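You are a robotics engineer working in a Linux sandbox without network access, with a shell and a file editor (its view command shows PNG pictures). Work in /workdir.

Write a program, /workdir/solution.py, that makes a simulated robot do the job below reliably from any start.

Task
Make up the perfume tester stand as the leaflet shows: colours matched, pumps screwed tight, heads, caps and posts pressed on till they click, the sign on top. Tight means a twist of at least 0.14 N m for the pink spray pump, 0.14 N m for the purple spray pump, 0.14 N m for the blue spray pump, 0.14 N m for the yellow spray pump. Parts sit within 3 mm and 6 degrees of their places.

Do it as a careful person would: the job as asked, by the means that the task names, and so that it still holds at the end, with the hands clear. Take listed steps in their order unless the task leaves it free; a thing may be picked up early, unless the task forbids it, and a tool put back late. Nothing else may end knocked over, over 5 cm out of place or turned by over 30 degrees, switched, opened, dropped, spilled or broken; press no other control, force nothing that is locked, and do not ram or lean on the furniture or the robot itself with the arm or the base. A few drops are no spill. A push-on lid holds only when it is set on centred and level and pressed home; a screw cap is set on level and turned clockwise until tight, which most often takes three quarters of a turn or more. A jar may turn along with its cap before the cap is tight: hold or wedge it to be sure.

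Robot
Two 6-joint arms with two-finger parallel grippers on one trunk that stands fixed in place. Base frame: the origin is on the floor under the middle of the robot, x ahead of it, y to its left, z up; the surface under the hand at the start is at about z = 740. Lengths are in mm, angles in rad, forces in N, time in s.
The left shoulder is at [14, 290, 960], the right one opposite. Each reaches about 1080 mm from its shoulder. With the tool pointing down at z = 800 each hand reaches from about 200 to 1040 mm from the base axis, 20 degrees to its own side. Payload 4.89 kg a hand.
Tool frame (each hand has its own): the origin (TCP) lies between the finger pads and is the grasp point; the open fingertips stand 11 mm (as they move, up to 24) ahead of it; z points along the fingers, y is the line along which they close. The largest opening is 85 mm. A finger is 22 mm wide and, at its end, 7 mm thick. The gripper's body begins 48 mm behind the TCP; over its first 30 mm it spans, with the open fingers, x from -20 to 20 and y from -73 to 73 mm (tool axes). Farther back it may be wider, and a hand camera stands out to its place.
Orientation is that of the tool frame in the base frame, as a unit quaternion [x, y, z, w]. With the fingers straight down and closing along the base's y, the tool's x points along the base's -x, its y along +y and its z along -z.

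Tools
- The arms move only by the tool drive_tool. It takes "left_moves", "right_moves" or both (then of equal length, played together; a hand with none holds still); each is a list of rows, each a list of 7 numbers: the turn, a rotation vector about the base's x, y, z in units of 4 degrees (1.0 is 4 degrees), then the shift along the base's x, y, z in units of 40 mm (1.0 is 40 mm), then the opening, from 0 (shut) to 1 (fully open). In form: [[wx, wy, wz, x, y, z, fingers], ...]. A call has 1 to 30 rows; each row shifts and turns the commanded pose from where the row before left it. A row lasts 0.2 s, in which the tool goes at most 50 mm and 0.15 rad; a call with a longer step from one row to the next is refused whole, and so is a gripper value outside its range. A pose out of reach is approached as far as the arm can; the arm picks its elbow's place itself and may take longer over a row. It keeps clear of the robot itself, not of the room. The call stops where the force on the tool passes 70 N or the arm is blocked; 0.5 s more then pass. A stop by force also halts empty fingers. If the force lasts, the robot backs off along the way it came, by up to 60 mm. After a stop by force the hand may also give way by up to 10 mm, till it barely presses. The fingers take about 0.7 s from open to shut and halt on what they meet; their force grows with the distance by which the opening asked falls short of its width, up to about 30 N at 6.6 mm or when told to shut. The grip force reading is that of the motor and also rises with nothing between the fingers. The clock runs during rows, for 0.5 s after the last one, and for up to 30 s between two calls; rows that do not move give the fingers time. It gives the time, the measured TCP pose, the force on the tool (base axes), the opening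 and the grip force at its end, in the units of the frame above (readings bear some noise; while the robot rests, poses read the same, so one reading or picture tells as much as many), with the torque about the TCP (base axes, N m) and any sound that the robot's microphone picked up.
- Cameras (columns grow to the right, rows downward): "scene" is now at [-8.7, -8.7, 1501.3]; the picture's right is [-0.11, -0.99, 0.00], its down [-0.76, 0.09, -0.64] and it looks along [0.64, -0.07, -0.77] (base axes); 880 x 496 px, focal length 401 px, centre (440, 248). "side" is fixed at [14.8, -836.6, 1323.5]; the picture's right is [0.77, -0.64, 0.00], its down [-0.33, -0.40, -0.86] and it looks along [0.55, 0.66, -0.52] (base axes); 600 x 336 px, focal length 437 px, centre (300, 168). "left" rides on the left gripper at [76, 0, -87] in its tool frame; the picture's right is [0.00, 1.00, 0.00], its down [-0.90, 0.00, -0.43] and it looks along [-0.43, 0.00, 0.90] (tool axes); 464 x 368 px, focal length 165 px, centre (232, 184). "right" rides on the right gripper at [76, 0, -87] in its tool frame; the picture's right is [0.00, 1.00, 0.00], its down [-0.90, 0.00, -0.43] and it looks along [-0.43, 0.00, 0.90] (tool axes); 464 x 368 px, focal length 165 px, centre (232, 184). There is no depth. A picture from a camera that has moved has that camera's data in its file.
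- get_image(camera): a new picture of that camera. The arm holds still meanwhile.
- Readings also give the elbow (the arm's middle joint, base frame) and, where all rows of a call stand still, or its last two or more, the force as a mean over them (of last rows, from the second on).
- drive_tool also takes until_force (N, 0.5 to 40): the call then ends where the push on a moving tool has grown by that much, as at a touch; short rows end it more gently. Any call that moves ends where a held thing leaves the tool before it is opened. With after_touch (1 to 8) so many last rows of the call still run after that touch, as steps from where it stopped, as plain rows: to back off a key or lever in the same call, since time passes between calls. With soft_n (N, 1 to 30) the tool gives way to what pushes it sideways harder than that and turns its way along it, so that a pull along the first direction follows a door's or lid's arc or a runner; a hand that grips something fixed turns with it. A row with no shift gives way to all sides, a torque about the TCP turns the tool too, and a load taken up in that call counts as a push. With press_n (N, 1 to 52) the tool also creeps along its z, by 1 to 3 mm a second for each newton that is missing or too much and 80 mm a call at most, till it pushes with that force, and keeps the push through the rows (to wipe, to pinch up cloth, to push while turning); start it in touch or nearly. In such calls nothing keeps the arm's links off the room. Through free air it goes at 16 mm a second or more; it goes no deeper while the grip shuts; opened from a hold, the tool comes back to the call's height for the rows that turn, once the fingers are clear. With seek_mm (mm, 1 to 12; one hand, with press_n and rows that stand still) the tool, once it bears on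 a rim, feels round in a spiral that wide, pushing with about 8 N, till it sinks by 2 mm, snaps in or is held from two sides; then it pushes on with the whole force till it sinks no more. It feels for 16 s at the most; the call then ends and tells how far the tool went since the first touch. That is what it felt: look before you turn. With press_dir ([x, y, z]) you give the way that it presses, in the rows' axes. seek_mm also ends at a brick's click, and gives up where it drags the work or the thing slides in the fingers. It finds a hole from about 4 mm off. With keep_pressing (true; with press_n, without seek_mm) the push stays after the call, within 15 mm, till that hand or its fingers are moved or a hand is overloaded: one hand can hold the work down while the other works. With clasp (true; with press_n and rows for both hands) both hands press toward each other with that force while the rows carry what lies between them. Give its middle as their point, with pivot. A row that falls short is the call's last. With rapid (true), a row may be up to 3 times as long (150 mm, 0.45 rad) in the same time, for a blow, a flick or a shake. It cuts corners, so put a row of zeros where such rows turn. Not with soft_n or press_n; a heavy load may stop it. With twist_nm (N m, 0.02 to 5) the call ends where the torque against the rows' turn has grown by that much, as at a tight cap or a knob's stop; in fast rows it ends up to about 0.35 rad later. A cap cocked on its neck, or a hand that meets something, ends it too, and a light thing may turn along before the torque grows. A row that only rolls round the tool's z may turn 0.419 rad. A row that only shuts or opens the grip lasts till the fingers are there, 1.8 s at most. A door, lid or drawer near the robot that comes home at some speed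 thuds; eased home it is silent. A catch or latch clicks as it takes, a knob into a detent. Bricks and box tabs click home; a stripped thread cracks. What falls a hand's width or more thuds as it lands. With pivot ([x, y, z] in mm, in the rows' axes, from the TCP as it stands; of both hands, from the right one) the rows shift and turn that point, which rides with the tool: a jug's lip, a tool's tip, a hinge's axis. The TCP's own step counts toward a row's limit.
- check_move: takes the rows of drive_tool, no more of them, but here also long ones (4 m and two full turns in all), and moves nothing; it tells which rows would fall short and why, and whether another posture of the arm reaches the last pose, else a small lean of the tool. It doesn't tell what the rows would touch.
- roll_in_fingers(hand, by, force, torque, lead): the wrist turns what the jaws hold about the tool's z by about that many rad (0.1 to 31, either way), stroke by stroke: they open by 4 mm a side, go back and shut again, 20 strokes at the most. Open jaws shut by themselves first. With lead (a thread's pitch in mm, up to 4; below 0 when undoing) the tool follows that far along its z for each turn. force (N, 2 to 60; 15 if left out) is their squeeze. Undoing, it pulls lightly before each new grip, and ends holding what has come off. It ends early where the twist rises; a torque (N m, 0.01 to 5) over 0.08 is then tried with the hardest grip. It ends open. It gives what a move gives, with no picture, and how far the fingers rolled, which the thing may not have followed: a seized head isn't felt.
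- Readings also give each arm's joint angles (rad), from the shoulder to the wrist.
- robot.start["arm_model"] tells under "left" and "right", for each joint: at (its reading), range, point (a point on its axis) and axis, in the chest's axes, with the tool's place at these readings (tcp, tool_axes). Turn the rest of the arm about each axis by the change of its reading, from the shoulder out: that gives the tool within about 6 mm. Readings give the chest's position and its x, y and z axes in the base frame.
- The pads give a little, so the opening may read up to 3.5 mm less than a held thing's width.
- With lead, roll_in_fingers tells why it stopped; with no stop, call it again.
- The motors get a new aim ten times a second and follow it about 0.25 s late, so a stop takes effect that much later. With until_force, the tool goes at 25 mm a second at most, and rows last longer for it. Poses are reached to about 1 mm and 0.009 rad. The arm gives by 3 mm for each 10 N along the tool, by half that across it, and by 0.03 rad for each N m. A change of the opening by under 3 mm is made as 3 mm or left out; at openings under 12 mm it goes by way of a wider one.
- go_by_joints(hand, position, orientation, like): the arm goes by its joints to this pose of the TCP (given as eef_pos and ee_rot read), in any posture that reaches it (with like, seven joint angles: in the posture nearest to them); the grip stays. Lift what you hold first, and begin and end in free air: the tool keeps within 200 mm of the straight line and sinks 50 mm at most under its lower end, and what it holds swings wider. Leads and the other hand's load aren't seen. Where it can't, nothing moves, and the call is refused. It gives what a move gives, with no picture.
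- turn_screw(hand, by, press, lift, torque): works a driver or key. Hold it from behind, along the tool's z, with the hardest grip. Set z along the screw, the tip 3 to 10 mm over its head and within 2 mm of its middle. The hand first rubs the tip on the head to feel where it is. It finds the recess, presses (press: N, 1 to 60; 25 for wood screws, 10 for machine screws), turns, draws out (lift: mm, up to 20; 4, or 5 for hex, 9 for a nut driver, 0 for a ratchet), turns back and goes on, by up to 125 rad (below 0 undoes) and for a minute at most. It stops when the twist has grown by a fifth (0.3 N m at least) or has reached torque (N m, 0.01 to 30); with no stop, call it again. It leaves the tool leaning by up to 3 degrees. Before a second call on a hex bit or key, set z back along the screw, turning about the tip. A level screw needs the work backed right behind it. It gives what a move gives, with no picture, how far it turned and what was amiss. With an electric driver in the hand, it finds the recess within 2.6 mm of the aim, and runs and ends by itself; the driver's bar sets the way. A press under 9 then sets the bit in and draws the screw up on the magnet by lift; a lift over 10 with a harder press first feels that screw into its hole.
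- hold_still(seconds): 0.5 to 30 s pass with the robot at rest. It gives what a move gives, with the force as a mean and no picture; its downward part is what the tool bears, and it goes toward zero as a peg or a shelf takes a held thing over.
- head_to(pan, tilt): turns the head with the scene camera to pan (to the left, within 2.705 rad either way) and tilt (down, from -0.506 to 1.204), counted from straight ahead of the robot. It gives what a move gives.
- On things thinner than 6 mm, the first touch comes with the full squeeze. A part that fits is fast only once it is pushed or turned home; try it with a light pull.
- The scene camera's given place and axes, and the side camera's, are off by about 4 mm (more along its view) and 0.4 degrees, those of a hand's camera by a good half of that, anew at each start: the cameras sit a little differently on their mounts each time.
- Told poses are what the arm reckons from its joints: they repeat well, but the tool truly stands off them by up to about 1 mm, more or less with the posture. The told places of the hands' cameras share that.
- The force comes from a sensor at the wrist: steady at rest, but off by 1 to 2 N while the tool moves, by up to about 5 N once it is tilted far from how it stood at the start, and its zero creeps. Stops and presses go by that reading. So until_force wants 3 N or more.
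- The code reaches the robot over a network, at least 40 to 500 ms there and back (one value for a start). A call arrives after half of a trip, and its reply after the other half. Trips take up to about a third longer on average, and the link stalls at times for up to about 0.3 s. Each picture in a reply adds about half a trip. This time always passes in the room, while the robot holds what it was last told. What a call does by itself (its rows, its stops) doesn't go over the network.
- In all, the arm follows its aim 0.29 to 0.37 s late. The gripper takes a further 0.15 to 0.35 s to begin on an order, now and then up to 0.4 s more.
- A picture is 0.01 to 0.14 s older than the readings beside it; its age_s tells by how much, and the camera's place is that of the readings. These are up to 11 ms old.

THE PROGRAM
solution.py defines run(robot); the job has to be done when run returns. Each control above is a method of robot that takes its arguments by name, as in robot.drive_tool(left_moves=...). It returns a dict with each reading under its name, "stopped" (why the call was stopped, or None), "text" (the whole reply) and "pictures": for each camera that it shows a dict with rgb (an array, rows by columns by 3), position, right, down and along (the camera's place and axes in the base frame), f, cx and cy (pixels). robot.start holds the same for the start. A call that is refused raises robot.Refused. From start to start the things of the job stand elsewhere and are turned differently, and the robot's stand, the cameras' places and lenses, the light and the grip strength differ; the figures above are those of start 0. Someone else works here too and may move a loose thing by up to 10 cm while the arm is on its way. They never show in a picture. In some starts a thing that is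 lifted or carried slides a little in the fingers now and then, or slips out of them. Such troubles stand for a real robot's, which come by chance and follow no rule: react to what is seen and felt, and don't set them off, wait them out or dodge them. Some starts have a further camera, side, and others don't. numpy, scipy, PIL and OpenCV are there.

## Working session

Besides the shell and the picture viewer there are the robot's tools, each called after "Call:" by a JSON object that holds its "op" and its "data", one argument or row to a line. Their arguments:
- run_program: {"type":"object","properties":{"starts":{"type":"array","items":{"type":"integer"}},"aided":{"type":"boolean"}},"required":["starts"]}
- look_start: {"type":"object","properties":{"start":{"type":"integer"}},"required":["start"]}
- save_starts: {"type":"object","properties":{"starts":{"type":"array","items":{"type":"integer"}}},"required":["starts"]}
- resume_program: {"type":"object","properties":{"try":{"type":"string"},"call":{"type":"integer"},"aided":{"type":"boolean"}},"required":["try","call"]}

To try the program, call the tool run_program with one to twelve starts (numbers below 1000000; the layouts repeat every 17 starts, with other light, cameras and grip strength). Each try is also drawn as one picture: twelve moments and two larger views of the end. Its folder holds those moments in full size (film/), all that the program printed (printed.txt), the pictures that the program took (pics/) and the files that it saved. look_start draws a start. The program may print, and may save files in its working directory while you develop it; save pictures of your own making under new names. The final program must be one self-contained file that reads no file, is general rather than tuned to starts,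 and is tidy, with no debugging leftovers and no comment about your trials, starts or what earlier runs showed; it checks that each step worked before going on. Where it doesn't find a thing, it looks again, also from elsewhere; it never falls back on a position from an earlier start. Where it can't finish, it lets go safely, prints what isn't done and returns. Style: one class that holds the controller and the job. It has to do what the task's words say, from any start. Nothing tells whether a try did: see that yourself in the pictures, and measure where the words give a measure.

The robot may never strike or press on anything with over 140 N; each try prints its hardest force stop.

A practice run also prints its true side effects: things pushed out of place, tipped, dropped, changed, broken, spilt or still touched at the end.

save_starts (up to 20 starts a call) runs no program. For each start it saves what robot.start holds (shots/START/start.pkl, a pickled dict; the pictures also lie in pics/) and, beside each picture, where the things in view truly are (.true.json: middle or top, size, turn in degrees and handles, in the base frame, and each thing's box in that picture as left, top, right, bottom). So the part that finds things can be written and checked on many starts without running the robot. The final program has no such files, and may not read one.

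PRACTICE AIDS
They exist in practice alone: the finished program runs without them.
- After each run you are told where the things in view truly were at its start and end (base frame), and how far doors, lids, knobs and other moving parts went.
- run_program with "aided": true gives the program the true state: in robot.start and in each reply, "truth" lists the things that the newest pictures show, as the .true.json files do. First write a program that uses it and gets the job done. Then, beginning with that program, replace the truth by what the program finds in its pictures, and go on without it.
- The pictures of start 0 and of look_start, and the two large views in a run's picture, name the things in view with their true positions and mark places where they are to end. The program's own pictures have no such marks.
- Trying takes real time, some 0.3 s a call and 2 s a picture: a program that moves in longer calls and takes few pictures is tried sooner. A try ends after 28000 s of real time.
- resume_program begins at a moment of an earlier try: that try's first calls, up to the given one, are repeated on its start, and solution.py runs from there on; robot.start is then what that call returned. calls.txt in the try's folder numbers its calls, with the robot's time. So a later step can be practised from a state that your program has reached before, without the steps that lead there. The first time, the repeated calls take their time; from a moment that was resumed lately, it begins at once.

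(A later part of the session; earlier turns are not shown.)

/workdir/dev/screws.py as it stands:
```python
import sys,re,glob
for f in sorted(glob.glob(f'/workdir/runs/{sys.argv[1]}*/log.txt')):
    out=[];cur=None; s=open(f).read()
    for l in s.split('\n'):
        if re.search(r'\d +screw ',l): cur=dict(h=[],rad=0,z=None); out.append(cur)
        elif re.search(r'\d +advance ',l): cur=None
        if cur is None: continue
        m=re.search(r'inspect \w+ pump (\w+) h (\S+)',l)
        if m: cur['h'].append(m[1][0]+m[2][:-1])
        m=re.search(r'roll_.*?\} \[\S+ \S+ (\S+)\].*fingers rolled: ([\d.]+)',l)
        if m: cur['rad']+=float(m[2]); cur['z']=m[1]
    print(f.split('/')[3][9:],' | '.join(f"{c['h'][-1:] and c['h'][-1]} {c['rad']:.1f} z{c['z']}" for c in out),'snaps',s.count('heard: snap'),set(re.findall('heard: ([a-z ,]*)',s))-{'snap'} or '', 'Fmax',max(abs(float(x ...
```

Call:
{"op": "run_program", "data": {
  "starts": [213,224,225,226,227,228,229,230,231,232,233,234]
}}

```text
start 213: the program ran to its end; ended at 1771 s after 614 calls; force stops 0; side effects: none; picture: runs/028_start213/film.png
truly, at the start (base frame, mm): tester stand middle [473.0, -118.0, 755.0], turned -101.0 degrees; pink perfume bottle middle [429.0, 175.0, 782.0], turned -84.0 degrees; purple perfume bottle middle [460.0, 239.0, 782.0], turned -146.0 degrees; blue perfume bottle middle [552.0, 181.0, 782.0], turned 16.0 degrees; yellow perfume bottle middle [685.0, 83.0, 782.0], turned 6.0 degrees; scent sign middle [653.0, -83.0, 765.0], turned -72.0 degrees; pink spray pump middle [501.0, -479.0, 755.0], turned 118.0 degrees; pink spray head middle [413.0, -427.0, 748.0], turned -130.0 degrees; pink dust cap middle [478.0, -374.0, 756.0], turned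 -115.0 degrees; purple spray pump middle [704.0, -433.0, 755.0], turned 88.0 degrees; purple spray head middle [437.0, -480.0, 748.0], turned 0.0 degrees; purple dust cap middle [535.0, -314.0, 756.0], turned -161.0 degrees; blue spray pump middle [712.0, -294.0, 755.0], turned -37.0 degrees; blue spray head middle [440.0, -591.0, 748.0], turned 104.0 degrees; blue dust cap middle [347.0, -438.0, 756.0], turned -62.0 degrees; yellow spray pump middle [690.0, -562.0, 755.0], turned 57.0 degrees
truly, at the end (base frame, mm): tester stand middle [474.0, -118.0, 755.0], turned -101.0 degrees; pink perfume bottle middle [470.0, -10.0, 790.0], turned -101.0 degrees; purple perfume bottle middle [457.0, -79.0, 790.0], turned 80.0 degrees; blue perfume bottle middle [444.0, -148.0, 790.0], turned -101.0 degrees; yellow perfume bottle middle [431.0, -216.0, 790.0], turned 79.0 degrees; scent sign middle [522.0, -126.0, 910.0], turned -101.0 degrees; pink spray pump middle [470.0, -10.0, 809.0], turned -158.0 degrees; pink spray head middle [470.0, -10.0, 856.0], turned -41.0 degrees; pink dust cap middle [470.0, -10.0, 855.0], turned -73.0 degrees; purple spray pump middle [457.0, -79.0, 809.0], turned -158.0 degrees; purple spray head middle [457.0, -79.0, 856.0], turned -121.0 degrees; purple dust cap middle [457.0, -79.0, 855.0], turned -54.0 degrees; blue spray pump middle [444.0, -148.0, 809.0], turned 174.0 degrees; blue dust cap middle [444.0, -148.0, 855.0], turned 17.0 degrees; yellow spray pump middle [431.0, -216.0, 809.0], turned -85.0 degrees; yellow spray head middle [432.0, -216.0, 856.0], turned -5.0 degrees
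The stand is made up.

start 224: the program ran to its end; ended at 1738 s after 667 calls; force stops 0; side effects: none; picture: runs/028_start224/film.png
truly, at the start (base frame, mm): tester stand middle [661.0, -84.0, 755.0], turned -90.0 degrees; pink perfume bottle middle [949.0, 255.0, 782.0], turned 93.0 degrees; purple perfume bottle middle [578.0, 305.0, 782.0], turned 80.0 degrees; blue perfume bottle middle [550.0, 126.0, 782.0], turned -92.0 degrees; yellow perfume bottle middle [795.0, 360.0, 782.0], turned 123.0 degrees; scent sign middle [847.0, -46.0, 765.0], turned -112.0 degrees; pink spray pump middle [788.0, -580.0, 755.0], turned -69.0 degrees; pink spray head middle [571.0, -491.0, 748.0], turned 90.0 degrees; pink dust cap middle [534.0, -11.0, 756.0], turned -152.0 degrees; purple spray pump middle [699.0, -463.0, 755.0], turned -152.0 degrees; purple spray head middle [594.0, -607.0, 748.0], turned -178.0 degrees; purple dust cap middle [855.0, -429.0, 756.0], turned -174.0 degrees; blue spray pump middle [530.0, -195.0, 755.0], turned -133.0 degrees; blue spray head middle [831.0, -361.0, 748.0], turned 42.0 degrees; blue dust cap middle [697.0, -377.0, 756.0], turned -54.0 degrees; yellow spray pump middle [625.0, -285.0, 755.0], turned -54.0 degrees
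truly, at the end (base frame, mm): tester stand middle [662.0, -84.0, 755.0], turned -90.0 degrees; pink perfume bottle middle [638.0, 21.0, 790.0], turned 0.0 degrees; purple perfume bottle middle [637.0, -49.0, 790.0], turned -179.0 degrees; blue perfume bottle middle [638.0, -118.0, 790.0], turned -90.0 degrees; yellow perfume bottle middle [638.0, -189.0, 790.0], turned 0.0 degrees; scent sign middle [710.0, -84.0, 910.0], turned -90.0 degrees; pink spray pump middle [638.0, 21.0, 809.0], turned 110.0 degrees; pink spray head middle [638.0, 21.0, 856.0], turned -44.0 degrees; pink dust cap middle [638.0, 21.0, 855.0], turned 33.0 degrees; purple spray pump middle [637.0, -49.0, 809.0], turned 179.0 degrees; purple dust cap middle [637.0, -49.0, 855.0], turned -155.0 degrees; blue spray pump middle [638.0, -118.0, 809.0], turned -173.0 degrees; blue spray head middle [638.0, -118.0, 857.0], turned -15.0 degrees; blue dust cap middle [638.0, -118.0, 855.0], turned -30.0 degrees; yellow spray pump middle [638.0, -189.0, 809.0], turned -178.0 degrees; yellow spray head middle [638.0, -189.0, 856.0], turned -132.0 degrees
pink pump: it doesn't go in
pink pump: it doesn't go in
The stand is made up.

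start 225: the program ran to its end; ended at 1676 s after 580 calls; force stops 0; side effects: none; picture: runs/028_start225/film.png
truly, at the start (base frame, mm): tester stand middle [586.0, -85.0, 755.0], turned -92.0 degrees; pink perfume bottle middle [625.0, 151.0, 782.0], turned 34.0 degrees; purple perfume bottle middle [592.0, 456.0, 782.0], turned -78.0 degrees; blue perfume bottle middle [813.0, 222.0, 782.0], turned 64.0 degrees; yellow perfume bottle middle [483.0, 167.0, 782.0], turned 157.0 degrees; scent sign middle [726.0, -89.0, 765.0], turned -109.0 degrees; pink spray pump middle [691.0, -552.0, 755.0], turned 29.0 degrees; pink spray head middle [592.0, -360.0, 748.0], turned 126.0 degrees; pink dust cap middle [503.0, -439.0, 756.0], turned 12.0 degrees; purple spray pump middle [711.0, -482.0, 755.0], turned 14.0 degrees; purple spray head middle [482.0, -79.0, 748.0], turned -138.0 degrees; purple dust cap middle [527.0, -541.0, 756.0], turned -109.0 degrees; blue spray pump middle [409.0, -42.0, 755.0], turned 40.0 degrees; blue spray head middle [556.0, -469.0, 748.0], turned 101.0 degrees; blue dust cap middle [464.0, -143.0, 756.0], turned -161.0 degrees; yellow spray pump middle [523.0, -293.0, 755.0], turned 153.0 degrees
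truly, at the end (base frame, mm): tester stand middle [586.0, -85.0, 755.0], turned -92.0 degrees; pink perfume bottle middle [566.0, 21.0, 790.0], turned 89.0 degrees; purple perfume bottle middle [563.0, -49.0, 790.0], turned -90.0 degrees; blue perfume bottle middle [560.0, -118.0, 790.0], turned -2.0 degrees; yellow perfume bottle middle [559.0, -188.0, 790.0], turned -2.0 degrees; scent sign middle [634.0, -86.0, 910.0], turned -92.0 degrees; pink spray pump middle [566.0, 21.0, 809.0], turned 180.0 degrees; pink spray head middle [566.0, 21.0, 856.0], turned 136.0 degrees; pink dust cap middle [566.0, 21.0, 855.0], turned 103.0 degrees; purple spray pump middle [563.0, -49.0, 809.0], turned 180.0 degrees; purple spray head middle [563.0, -49.0, 856.0], turned -168.0 degrees; purple dust cap middle [563.0, -49.0, 855.0], turned -3.0 degrees; blue spray pump middle [560.0, -118.0, 809.0], turned 180.0 degrees; blue spray head middle [560.0, -118.0, 856.0], turned -97.0 degrees; blue dust cap middle [560.0, -118.0, 855.0], turned -139.0 degrees; yellow spray pump middle [559.0, -188.0, 809.0], turned -106.0 degrees
The stand is made up.

start 226: the program ran to its end; ended at 1683 s after 594 calls; force stops 0; side effects: none; picture: runs/028_start226/film.png
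truly, at the start (base frame, mm): tester stand middle [583.0, 10.0, 755.0], turned -64.0 degrees; pink perfume bottle middle [775.0, 395.0, 782.0], turned -133.0 degrees; purple perfume bottle middle [581.0, 253.0, 782.0], turned 126.0 degrees; blue perfume bottle middle [495.0, 400.0, 782.0], turned 34.0 degrees; yellow perfume bottle middle [560.0, 538.0, 782.0], turned 85.0 degrees; scent sign middle [784.0, -13.0, 765.0], turned -71.0 degrees; pink spray pump middle [551.0, -369.0, 755.0], turned -111.0 degrees; pink spray head middle [615.0, -414.0, 748.0], turned -6.0 degrees; pink dust cap middle [429.0, -144.0, 756.0], turned 94.0 degrees; purple spray pump middle [487.0, -244.0, 755.0], turned 77.0 degrees; purple spray head middle [648.0, -519.0, 748.0], turned -133.0 degrees; purple dust cap middle [612.0, -307.0, 756.0], turned 85.0 degrees; blue spray pump middle [486.0, -370.0, 755.0], turned -98.0 degrees; blue spray head middle [650.0, -190.0, 748.0], turned -84.0 degrees; blue dust cap middle [555.0, -220.0, 756.0], turned -130.0 degrees; yellow spray pump middle [831.0, -452.0, 755.0], turned -162.0 degrees
truly, at the end (base frame, mm): tester stand middle [583.0, 10.0, 755.0], turned -64.0 degrees; pink perfume bottle middle [515.0, 93.0, 790.0], turned -153.0 degrees; purple perfume bottle middle [545.0, 31.0, 790.0], turned -153.0 degrees; blue perfume bottle middle [576.0, -32.0, 790.0], turned 27.0 degrees; yellow perfume bottle middle [607.0, -94.0, 790.0], turned 26.0 degrees; scent sign middle [627.0, 31.0, 910.0], turned -64.0 degrees; pink spray pump middle [515.0, 93.0, 809.0], turned -146.0 degrees; pink spray head middle [515.0, 93.0, 856.0], turned 153.0 degrees; pink dust cap middle [515.0, 93.0, 855.0], turned 112.0 degrees; purple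 spray pump middle [545.0, 31.0, 809.0], turned -153.0 degrees; purple spray head middle [545.0, 31.0, 856.0], turned 175.0 degrees; purple dust cap middle [545.0, 31.0, 855.0], turned 106.0 degrees; blue spray pump middle [576.0, -32.0, 809.0], turned -148.0 degrees; blue spray head middle [576.0, -32.0, 856.0], turned -125.0 degrees; blue dust cap middle [576.0, -32.0, 855.0], turned -22.0 degrees; yellow spray pump middle [607.0, -94.0, 809.0], turned -147.0 degrees
The stand is made up.

start 227: the program ran to its end; ended at 1810 s after 676 calls; force stops 0; side effects: none; picture: runs/028_start227/film.png
truly, at the start (base frame, mm): tester stand middle [706.0, -164.0, 755.0], turned -78.0 degrees; pink perfume bottle middle [616.0, 310.0, 782.0], turned -113.0 degrees; purple perfume bottle middle [704.0, 89.0, 782.0], turned 18.0 degrees; blue perfume bottle middle [575.0, -118.0, 782.0], turned -74.0 degrees; yellow perfume bottle middle [534.0, 80.0, 782.0], turned -51.0 degrees; scent sign middle [879.0, 27.0, 765.0], turned -84.0 degrees; pink spray pump middle [556.0, -301.0, 755.0], turned -78.0 degrees; pink spray head middle [600.0, -397.0, 748.0], turned -52.0 degrees; pink dust cap middle [852.0, -220.0, 756.0], turned 40.0 degrees; purple spray pump middle [500.0, -612.0, 755.0], turned -81.0 degrees; purple spray head middle [834.0, -321.0, 748.0], turned -44.0 degrees; purple dust cap middle [830.0, -566.0, 756.0], turned 125.0 degrees; blue spray pump middle [910.0, -581.0, 755.0], turned 148.0 degrees; blue spray head middle [708.0, -584.0, 748.0], turned -179.0 degrees; blue dust cap middle [501.0, -161.0, 756.0], turned -139.0 degrees; yellow spray pump middle [528.0, -411.0, 755.0], turned 33.0 degrees
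truly, at the end (base frame, mm): tester stand middle [706.0, -164.0, 755.0], turned -78.0 degrees; pink perfume bottle middle [662.0, -66.0, 790.0], turned -167.0 degrees; purple perfume bottle middle [676.0, -134.0, 790.0], turned 102.0 degrees; blue perfume bottle middle [690.0, -203.0, 790.0], turned 12.0 degrees; yellow perfume bottle middle [703.0, -271.0, 790.0], turned 12.0 degrees; scent sign middle [753.0, -153.0, 910.0], turned 102.0 degrees; pink spray pump middle [662.0, -66.0, 809.0], turned 178.0 degrees; pink spray head middle [662.0, -66.0, 856.0], turned 16.0 degrees; pink dust cap middle [662.0, -66.0, 855.0], turned 134.0 degrees; purple spray pump middle [676.0, -134.0, 809.0], turned -150.0 degrees; purple spray head middle [676.0, -134.0, 856.0], turned -77.0 degrees; purple dust cap middle [676.0, -134.0, 855.0], turned 137.0 degrees; blue spray pump middle [690.0, -203.0, 809.0], turned -164.0 degrees; blue dust cap middle [690.0, -203.0, 855.0], turned -35.0 degrees; yellow spray pump middle [703.0, -271.0, 809.0], turned -153.0 degrees; yellow dust cap middle [703.0, -271.0, 855.0], turned -128.0 degrees
blue head: stopped in row 12 (right hand): the held thing left the tool; the commanded pose is now the measured one
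the post: stopped in row 1 (right hand): the held thing left the tool; the commanded pose is now the measured one
The stand is made up.

start 228: the program ran to its end; ended at 2327 s after 916 calls; force stops 0; side effects: none; picture: runs/028_start228/film.png
truly, at the start (base frame, mm): tester stand middle [538.0, -38.0, 755.0], turned -87.0 degrees; pink perfume bottle middle [517.0, 325.0, 782.0], turned 91.0 degrees; purple perfume bottle middle [479.0, 158.0, 782.0], turned -66.0 degrees; blue perfume bottle middle [675.0, 2.0, 782.0], turned -144.0 degrees; yellow perfume bottle middle [455.0, 222.0, 782.0], turned 110.0 degrees; scent sign middle [735.0, 198.0, 765.0], turned -87.0 degrees; pink spray pump middle [784.0, -390.0, 755.0], turned 134.0 degrees; pink spray head middle [394.0, -111.0, 748.0], turned 146.0 degrees; pink dust cap middle [472.0, -440.0, 756.0], turned -53.0 degrees; purple spray pump middle [590.0, -588.0, 755.0], turned 6.0 degrees; purple spray head middle [581.0, -366.0, 748.0], turned -58.0 degrees; purple dust cap middle [586.0, -227.0, 756.0], turned -13.0 degrees; blue spray pump middle [482.0, -250.0, 755.0], turned 48.0 degrees; blue spray head middle [587.0, -441.0, 748.0], turned -91.0 degrees; blue dust cap middle [733.0, -103.0, 756.0], turned -28.0 degrees; yellow spray pump middle [760.0, -259.0, 755.0], turned -136.0 degrees
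truly, at the end (base frame, mm): tester stand middle [538.0, -38.0, 755.0], turned -87.0 degrees; pink perfume bottle middle [508.0, 65.0, 790.0], turned 93.0 degrees; purple perfume bottle middle [512.0, -4.0, 790.0], turned -85.0 degrees; blue perfume bottle middle [516.0, -74.0, 790.0], turned -174.0 degrees; yellow perfume bottle middle [520.0, -144.0, 790.0], turned 5.0 degrees; scent sign middle [735.0, 198.0, 765.0], turned -87.0 degrees; pink spray pump middle [850.0, -197.0, 754.0], turned 178.0 degrees; pink spray head middle [394.0, -111.0, 748.0], turned 146.0 degrees; pink dust cap middle [472.0, -440.0, 756.0], turned -53.0 degrees; purple spray pump middle [512.0, -4.0, 809.0], turned -160.0 degrees; purple spray head middle [581.0, -366.0, 748.0], turned -58.0 degrees; purple dust cap middle [586.0, -227.0, 756.0], turned -13.0 degrees; blue spray pump middle [516.0, -74.0, 809.0], turned -167.0 degrees; blue spray head middle [587.0, -441.0, 748.0], turned -91.0 degrees; blue dust cap middle [733.0, -103.0, 756.0], turned -28.0 degrees; yellow spray pump middle [520.0, -144.0, 809.0], turned 148.0 degrees
pink pump: stopped in row 21 (right hand): the held thing left the tool; the commanded pose is now the measured one
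pink pump: something is in the way
pink pump: it isn't found
pink pump: it isn't found
pink pump: it isn't found
pink pump: it isn't found
pink pump: it isn't found
pink pump: it isn't found
pink pump: it isn't found
pink pump: it isn't found
pink pump: it isn't found
pink pump: it isn't found
pink pump: it isn't found
pink pump: it isn't found
Not done: pink pump, pink head, purple head, blue head, yellow head, pink cap, purple cap, blue cap, yellow cap, the post, the post, the sign

start 229: the program ran to its end; ended at 1560 s after 599 calls; force stops 0; side effects: none; picture: runs/028_start229/film.png
truly, at the start (base frame, mm): tester stand middle [644.0, 31.0, 755.0], turned -100.0 degrees; pink perfume bottle middle [663.0, 306.0, 782.0], turned 148.0 degrees; purple perfume bottle middle [592.0, 288.0, 782.0], turned 65.0 degrees; blue perfume bottle middle [506.0, 30.0, 782.0], turned -22.0 degrees; yellow perfume bottle middle [737.0, 240.0, 782.0], turned -108.0 degrees; scent sign middle [852.0, 176.0, 765.0], turned -97.0 degrees; pink spray pump middle [598.0, -218.0, 755.0], turned 135.0 degrees; pink spray head middle [519.0, -191.0, 748.0], turned -141.0 degrees; pink dust cap middle [668.0, -308.0, 756.0], turned 37.0 degrees; purple spray pump middle [863.0, -153.0, 755.0], turned 171.0 degrees; purple spray head middle [501.0, -101.0, 748.0], turned 51.0 degrees; purple dust cap middle [943.0, -366.0, 756.0], turned -178.0 degrees; blue spray pump middle [581.0, -404.0, 755.0], turned -15.0 degrees; blue spray head middle [856.0, -256.0, 748.0], turned -40.0 degrees; blue dust cap middle [780.0, 71.0, 756.0], turned -6.0 degrees; yellow spray pump middle [509.0, -280.0, 755.0], turned -38.0 degrees
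truly, at the end (base frame, mm): tester stand middle [644.0, 31.0, 755.0], turned -100.0 degrees; pink perfume bottle middle [638.0, 139.0, 790.0], turned 170.0 degrees; purple perfume bottle middle [628.0, 70.0, 790.0], turned 80.0 degrees; blue perfume bottle middle [615.0, 1.0, 790.0], turned -9.0 degrees; yellow perfume bottle middle [604.0, -67.0, 790.0], turned 170.0 degrees; scent sign middle [692.0, 24.0, 910.0], turned -100.0 degrees; pink spray pump middle [638.0, 139.0, 809.0], turned -174.0 degrees; pink spray head middle [638.0, 139.0, 856.0], turned -132.0 degrees; pink dust cap middle [638.0, 139.0, 855.0], turned 18.0 degrees; purple spray pump middle [628.0, 70.0, 809.0], turned -161.0 degrees; purple spray head middle [628.0, 70.0, 856.0], turned 115.0 degrees; purple dust cap middle [628.0, 70.0, 855.0], turned -125.0 degrees; blue spray pump middle [615.0, 1.0, 809.0], turned 173.0 degrees; blue dust cap middle [615.0, 1.0, 855.0], turned -99.0 degrees; yellow spray pump middle [604.0, -67.0, 809.0], turned -126.0 degrees; yellow spray head middle [604.0, -67.0, 856.0], turned 64.0 degrees
The stand is made up.

start 230: the program ran to its end; ended at 1526 s after 573 calls; force stops 0; side effects: none; picture: runs/028_start230/film.png
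truly, at the start (base frame, mm): tester stand middle [473.0, -118.0, 755.0], turned -101.0 degrees; pink perfume bottle middle [429.0, 175.0, 782.0], turned -84.0 degrees; purple perfume bottle middle [460.0, 239.0, 782.0], turned -146.0 degrees; blue perfume bottle middle [552.0, 181.0, 782.0], turned 16.0 degrees; yellow perfume bottle middle [685.0, 83.0, 782.0], turned 6.0 degrees; scent sign middle [653.0, -83.0, 765.0], turned -72.0 degrees; pink spray pump middle [501.0, -479.0, 755.0], turned 118.0 degrees; pink spray head middle [413.0, -427.0, 748.0], turned -130.0 degrees; pink dust cap middle [478.0, -374.0, 756.0], turned -115.0 degrees; purple spray pump middle [704.0, -433.0, 755.0], turned 88.0 degrees; purple spray head middle [437.0, -480.0, 748.0], turned 0.0 degrees; purple dust cap middle [535.0, -314.0, 756.0], turned -161.0 degrees; blue spray pump middle [712.0, -294.0, 755.0], turned -37.0 degrees; blue spray head middle [440.0, -591.0, 748.0], turned 104.0 degrees; blue dust cap middle [347.0, -438.0, 756.0], turned -62.0 degrees; yellow spray pump middle [690.0, -562.0, 755.0], turned 57.0 degrees
truly, at the end (base frame, mm): tester stand middle [474.0, -118.0, 755.0], turned -101.0 degrees; pink perfume bottle middle [469.0, -11.0, 790.0], turned -10.0 degrees; purple perfume bottle middle [456.0, -79.0, 790.0], turned 80.0 degrees; blue perfume bottle middle [443.0, -148.0, 790.0], turned -99.0 degrees; yellow perfume bottle middle [430.0, -217.0, 790.0], turned 79.0 degrees; scent sign middle [521.0, -126.0, 910.0], turned -101.0 degrees; pink spray pump middle [469.0, -11.0, 809.0], turned -160.0 degrees; pink spray head middle [469.0, -11.0, 856.0], turned -34.0 degrees; pink dust cap middle [469.0, -11.0, 855.0], turned 114.0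 degrees; purple spray pump middle [456.0, -79.0, 809.0], turned -175.0 degrees; purple spray head middle [456.0, -79.0, 856.0], turned -68.0 degrees; purple dust cap middle [456.0, -79.0, 855.0], turned -13.0 degrees; blue spray pump middle [443.0, -148.0, 809.0], turned 171.0 degrees; blue spray head middle [443.0, -148.0, 856.0], turned 113.0 degrees; blue dust cap middle [443.0, -148.0, 855.0], turned 88.0 degrees; yellow spray pump middle [430.0, -217.0, 809.0], turned -83.0 degrees
The stand is made up.

start 231: the program ran to its end; ended at 1928 s after 720 calls; force stops 0; side effects: none; picture: runs/028_start231/film.png
truly, at the start (base frame, mm): tester stand middle [509.0, -46.0, 755.0], turned 84.0 degrees; pink perfume bottle middle [676.0, 136.0, 782.0], turned 78.0 degrees; purple perfume bottle middle [514.0, 153.0, 782.0], turned 145.0 degrees; blue perfume bottle middle [388.0, -204.0, 782.0], turned -158.0 degrees; yellow perfume bottle middle [516.0, 412.0, 782.0], turned 89.0 degrees; scent sign middle [746.0, -21.0, 765.0], turned -59.0 degrees; pink spray pump middle [561.0, -291.0, 755.0], turned -59.0 degrees; pink spray head middle [528.0, -415.0, 748.0], turned 46.0 degrees; pink dust cap middle [595.0, -455.0, 756.0], turned -13.0 degrees; purple spray pump middle [455.0, -346.0, 755.0], turned 114.0 degrees; purple spray head middle [760.0, -196.0, 748.0], turned -75.0 degrees; purple dust cap middle [437.0, -487.0, 756.0], turned -154.0 degrees; blue spray pump middle [756.0, -251.0, 755.0], turned -176.0 degrees; blue spray head middle [867.0, -443.0, 748.0], turned 163.0 degrees; blue dust cap middle [675.0, -202.0, 756.0], turned -10.0 degrees; yellow spray pump middle [575.0, -572.0, 755.0], turned 140.0 degrees
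truly, at the end (base frame, mm): tester stand middle [509.0, -46.0, 755.0], turned 84.0 degrees; pink perfume bottle middle [523.0, -153.0, 790.0], turned -96.0 degrees; purple perfume bottle middle [530.0, -82.0, 790.0], turned 174.0 degrees; blue perfume bottle middle [537.0, -14.0, 790.0], turned 174.0 degrees; yellow perfume bottle middle [544.0, 56.0, 790.0], turned -6.0 degrees; scent sign middle [462.0, -42.0, 910.0], turned -96.0 degrees; pink spray pump middle [523.0, -153.0, 809.0], turned 153.0 degrees; pink spray head middle [523.0, -153.0, 856.0], turned 147.0 degrees; pink dust cap middle [523.0, -153.0, 855.0], turned -113.0 degrees; purple spray pump middle [530.0, -82.0, 809.0], turned -179.0 degrees; purple spray head middle [530.0, -82.0, 856.0], turned -141.0 degrees; purple dust cap middle [530.0, -82.0, 855.0], turned -137.0 degrees; blue spray pump middle [537.0, -14.0, 809.0], turned 179.0 degrees; blue spray head middle [537.0, -14.0, 856.0], turned 126.0 degrees; blue dust cap middle [537.0, -14.0, 855.0], turned 14.0 degrees; yellow spray pump middle [544.0, 56.0, 809.0], turned 168.0 degrees
yellow pump: it has moved
yellow pump: it doesn't go in
pink pump: it doesn't go in
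pink pump: it doesn't go in
pink cap: stopped in row 27 (right hand): the held thing left the tool; the commanded pose is now the measured one
pink cap: it is the other way round
The stand is made up.

start 232: the program ran to its end; ended at 1801 s after 657 calls; force stops 0; side effects: none; picture: runs/028_start232/film.png
truly, at the start (base frame, mm): tester stand middle [676.0, -90.0, 755.0], turned 99.0 degrees; pink perfume bottle middle [591.0, 193.0, 782.0], turned -57.0 degrees; purple perfume bottle middle [585.0, 112.0, 782.0], turned -83.0 degrees; blue perfume bottle middle [518.0, 43.0, 782.0], turned 127.0 degrees; yellow perfume bottle middle [828.0, 179.0, 782.0], turned -70.0 degrees; scent sign middle [825.0, -58.0, 765.0], turned -84.0 degrees; pink spray pump middle [908.0, -384.0, 755.0], turned -1.0 degrees; pink spray head middle [533.0, -318.0, 748.0], turned 177.0 degrees; pink dust cap middle [589.0, -532.0, 756.0], turned -69.0 degrees; purple spray pump middle [877.0, -519.0, 755.0], turned -75.0 degrees; purple spray head middle [672.0, -286.0, 748.0], turned -103.0 degrees; purple dust cap middle [500.0, -521.0, 756.0], turned -24.0 degrees; blue spray pump middle [828.0, -257.0, 755.0], turned -153.0 degrees; blue spray head middle [492.0, -450.0, 748.0], turned -87.0 degrees; blue dust cap middle [534.0, -234.0, 756.0], turned 114.0 degrees; yellow spray pump middle [604.0, -436.0, 755.0], turned -92.0 degrees
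truly, at the end (base frame, mm): tester stand middle [676.0, -90.0, 755.0], turned 99.0 degrees; pink perfume bottle middle [717.0, -190.0, 790.0], turned -81.0 degrees; purple perfume bottle middle [706.0, -121.0, 790.0], turned -79.0 degrees; blue perfume bottle middle [694.0, -52.0, 790.0], turned 101.0 degrees; yellow perfume bottle middle [684.0, 17.0, 790.0], turned -171.0 degrees; scent sign middle [630.0, -98.0, 910.0], turned 99.0 degrees; pink spray pump middle [717.0, -190.0, 809.0], turned -136.0 degrees; pink spray head middle [717.0, -190.0, 856.0], turned 51.0 degrees; pink dust cap middle [717.0, -190.0, 855.0], turned 166.0 degrees; purple spray pump middle [706.0, -121.0, 809.0], turned -180.0 degrees; purple dust cap middle [706.0, -121.0, 855.0], turned -51.0 degrees; blue spray pump middle [694.0, -52.0, 809.0], turned 171.0 degrees; blue spray head middle [694.0, -52.0, 856.0], turned 109.0 degrees; blue dust cap middle [694.0, -52.0, 855.0], turned -170.0 degrees; yellow spray pump middle [684.0, 17.0, 809.0], turned -167.0 degrees; yellow spray head middle [684.0, 17.0, 856.0], turned -133.0 degrees
blue cap: it has moved
The stand is made up.

start 233: the program ran to its end; ended at 1727 s after 661 calls; force stops 0; side effects: none; picture: runs/028_start233/film.png
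truly, at the start (base frame, mm): tester stand middle [527.0, -113.0, 755.0], turned -93.0 degrees; pink perfume bottle middle [645.0, 284.0, 782.0], turned 160.0 degrees; purple perfume bottle middle [711.0, 75.0, 782.0], turned 130.0 degrees; blue perfume bottle middle [413.0, 56.0, 782.0], turned -80.0 degrees; yellow perfume bottle middle [584.0, 107.0, 782.0], turned 158.0 degrees; scent sign middle [788.0, -26.0, 765.0], turned -85.0 degrees; pink spray pump middle [672.0, -101.0, 755.0], turned 56.0 degrees; pink spray head middle [409.0, -481.0, 748.0], turned -102.0 degrees; pink dust cap middle [687.0, -252.0, 756.0], turned -57.0 degrees; purple spray pump middle [744.0, -241.0, 755.0], turned 101.0 degrees; purple spray head middle [534.0, -329.0, 748.0], turned -134.0 degrees; purple dust cap middle [529.0, -621.0, 756.0], turned -9.0 degrees; blue spray pump middle [503.0, -430.0, 755.0], turned -119.0 degrees; blue dust cap middle [409.0, -255.0, 756.0], turned -97.0 degrees; yellow spray pump middle [542.0, -556.0, 755.0], turned 171.0 degrees; yellow spray head middle [489.0, -334.0, 748.0], turned -148.0 degrees
truly, at the end (base frame, mm): tester stand middle [527.0, -113.0, 755.0], turned -93.0 degrees; pink perfume bottle middle [507.0, -8.0, 790.0], turned 88.0 degrees; purple perfume bottle middle [504.0, -78.0, 790.0], turned 87.0 degrees; blue perfume bottle middle [501.0, -148.0, 790.0], turned -93.0 degrees; yellow perfume bottle middle [498.0, -217.0, 790.0], turned 87.0 degrees; scent sign middle [576.0, -115.0, 910.0], turned -92.0 degrees; pink spray pump middle [507.0, -8.0, 809.0], turned 168.0 degrees; pink spray head middle [507.0, -8.0, 856.0], turned 28.0 degrees; pink dust cap middle [507.0, -8.0, 855.0], turned 32.0 degrees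; purple spray pump middle [504.0, -78.0, 809.0], turned -16.0 degrees; purple spray head middle [504.0, -78.0, 856.0], turned 8.0 degrees; purple dust cap middle [504.0, -78.0, 855.0], turned 168.0 degrees; blue spray pump middle [501.0, -148.0, 809.0], turned -107.0 degrees; blue dust cap middle [501.0, -148.0, 855.0], turned 59.0 degrees; yellow spray pump middle [498.0, -217.0, 809.0], turned -105.0 degrees; yellow spray head middle [498.0, -217.0, 856.0], turned -130.0 degrees
yellow cap: stopped in row 29 (right hand): the held thing left the tool; the commanded pose is now the measured one
The stand is made up.

start 234: the program ran to its end; ended at 1772 s after 634 calls; force stops 0; side effects: none; picture: runs/028_start234/film.png
truly, at the start (base frame, mm): tester stand middle [435.0, -109.0, 755.0], turned -90.0 degrees; pink perfume bottle middle [564.0, 24.0, 782.0], turned 86.0 degrees; purple perfume bottle middle [402.0, 120.0, 782.0], turned -159.0 degrees; blue perfume bottle middle [683.0, 214.0, 782.0], turned 92.0 degrees; yellow perfume bottle middle [734.0, 300.0, 782.0], turned -41.0 degrees; scent sign middle [723.0, -1.0, 765.0], turned 78.0 degrees; pink spray pump middle [580.0, -109.0, 755.0], turned 107.0 degrees; pink spray head middle [639.0, -163.0, 748.0], turned -57.0 degrees; pink dust cap middle [397.0, -363.0, 756.0], turned -121.0 degrees; purple spray pump middle [863.0, -423.0, 755.0], turned 97.0 degrees; purple spray head middle [838.0, -332.0, 748.0], turned -127.0 degrees; purple dust cap middle [597.0, -299.0, 756.0], turned -87.0 degrees; blue spray pump middle [757.0, -460.0, 755.0], turned -21.0 degrees; blue spray head middle [563.0, -183.0, 748.0], turned 161.0 degrees; blue dust cap middle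 [501.0, -396.0, 756.0], turned -5.0 degrees; yellow spray pump middle [763.0, -195.0, 755.0], turned -12.0 degrees
truly, at the end (base frame, mm): tester stand middle [435.0, -109.0, 755.0], turned -90.0 degrees; pink perfume bottle middle [413.0, -4.0, 790.0], turned 180.0 degrees; purple perfume bottle middle [412.0, -74.0, 790.0], turned 91.0 degrees; blue perfume bottle middle [411.0, -144.0, 790.0], turned -89.0 degrees; yellow perfume bottle middle [410.0, -213.0, 790.0], turned 180.0 degrees; scent sign middle [484.0, -109.0, 910.0], turned 89.0 degrees; pink spray pump middle [413.0, -4.0, 809.0], turned 0.0 degrees; pink spray head middle [413.0, -4.0, 856.0], turned -22.0 degrees; pink dust cap middle [413.0, -4.0, 855.0], turned -138.0 degrees; purple spray pump middle [412.0, -74.0, 809.0], turned -13.0 degrees; purple spray head middle [412.0, -74.0, 856.0], turned -88.0 degrees; purple dust cap middle [412.0, -74.0, 855.0], turned -70.0 degrees; blue spray pump middle [411.0, -144.0, 809.0], turned -91.0 degrees; blue spray head middle [411.0, -144.0, 856.0], turned -43.0 degrees; blue dust cap middle [411.0, -144.0, 855.0], turned -134.0 degrees; yellow spray pump middle [410.0, -213.0, 809.0], turned -71.0 degrees
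the post: stopped in row 6 (left hand): the held thing left the tool; the commanded pose is now the measured one
The stand is made up.
```

```bash
cd /workdir; ls; ls runs | tail -15; wc -l src/*.py; export OMP_NUM_THREADS=1 OPENBLAS_NUM_THREADS=1; python dev/screws.py 028
```

```text
build.py
dev
lg.py
mont.py
pics
runs
shots
solution.py
src
st.py
start0
view
z.py
027_start221
027_start222
027_start223
028_start213
028_start224
028_start225
028_start226
028_start227
028_start228
028_start229
028_start230
028_start231
028_start232
028_start233
028_start234
  313 src/a_geometry.py
  248 src/b_sight.py
  973 src/c_job.py
   91 src/d_dev.py
 1625 total
213 T-0.6 18.6 z851.4 | T-0.8 18.7 z850.9 | T-0.5 18.9 z851.1 | T-0.4 18.6 z851.5 snaps 10  Fmax 51.8
224 T-0.2 18.8 z852.5 | T-0.2 18.8 z852.4 | T-0.0 18.9 z852.0 | T1.5 18.5 z852.9 snaps 10  Fmax 25.1
225 T-0.2 18.3 z852.0 | T-0.3 18.3 z851.4 | T-0.1 18.3 z851.8 | T-0.2 18.7 z852.5 snaps 10  Fmax 25.2
226 T-0.5 18.7 z851.2 | T-0.4 18.8 z851.1 | T-0.6 18.5 z851.1 | T-0.8 18.7 z851.5 snaps 10  Fmax 31.0
227 T-0.2 18.7 z851.6 | T-0.2 18.8 z852.3 | T0.8 18.8 z851.3 | T-0.5 17.8 z851.9 snaps 10  Fmax 29.1
228 T1.8 18.1 z851.7 | T0.6 18.7 z852.2 | T-0.4 18.8 z850.8 snaps 0  Fmax 9.1
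229 T-0.3 18.4 z851.3 | T-0.4 18.4 z852.2 | T-0.5 18.3 z851.8 | T-0.4 18.5 z851.6 snaps 10  Fmax 29.1
230 T-0.9 17.8 z851.3 | T-0.5 17.8 z851.5 | T-0.1 18.1 z851.6 | T-0.2 18.2 z851.2 snaps 10  Fmax 23.5
231 T0.5 18.7 z853.1 | T0.4 18.9 z851.7 | T-0.9 18.6 z850.4 | T-0.9 18.7 z852.0 snaps 10  Fmax 30.3
232 T-0.8 18.9 z852.2 | F0.0 18.7 z852.2 | T-0.8 18.7 z852.5 | T-0.5 18.6 z851.7 snaps 10  Fmax 28.7
233 T-0.4 18.5 z851.3 | T0.6 18.8 z850.8 | T1.7 18.8 z851.4 | T-0.4 18.7 z852.3 snaps 10 {'thud'} Fmax 22.9
234 T-0.3 18.4 z850.4 | T-0.4 18.7 z851.2 | T-0.6 18.7 z851.6 | T-0.5 18.6 z851.8 snaps 10  Fmax 27.8
```

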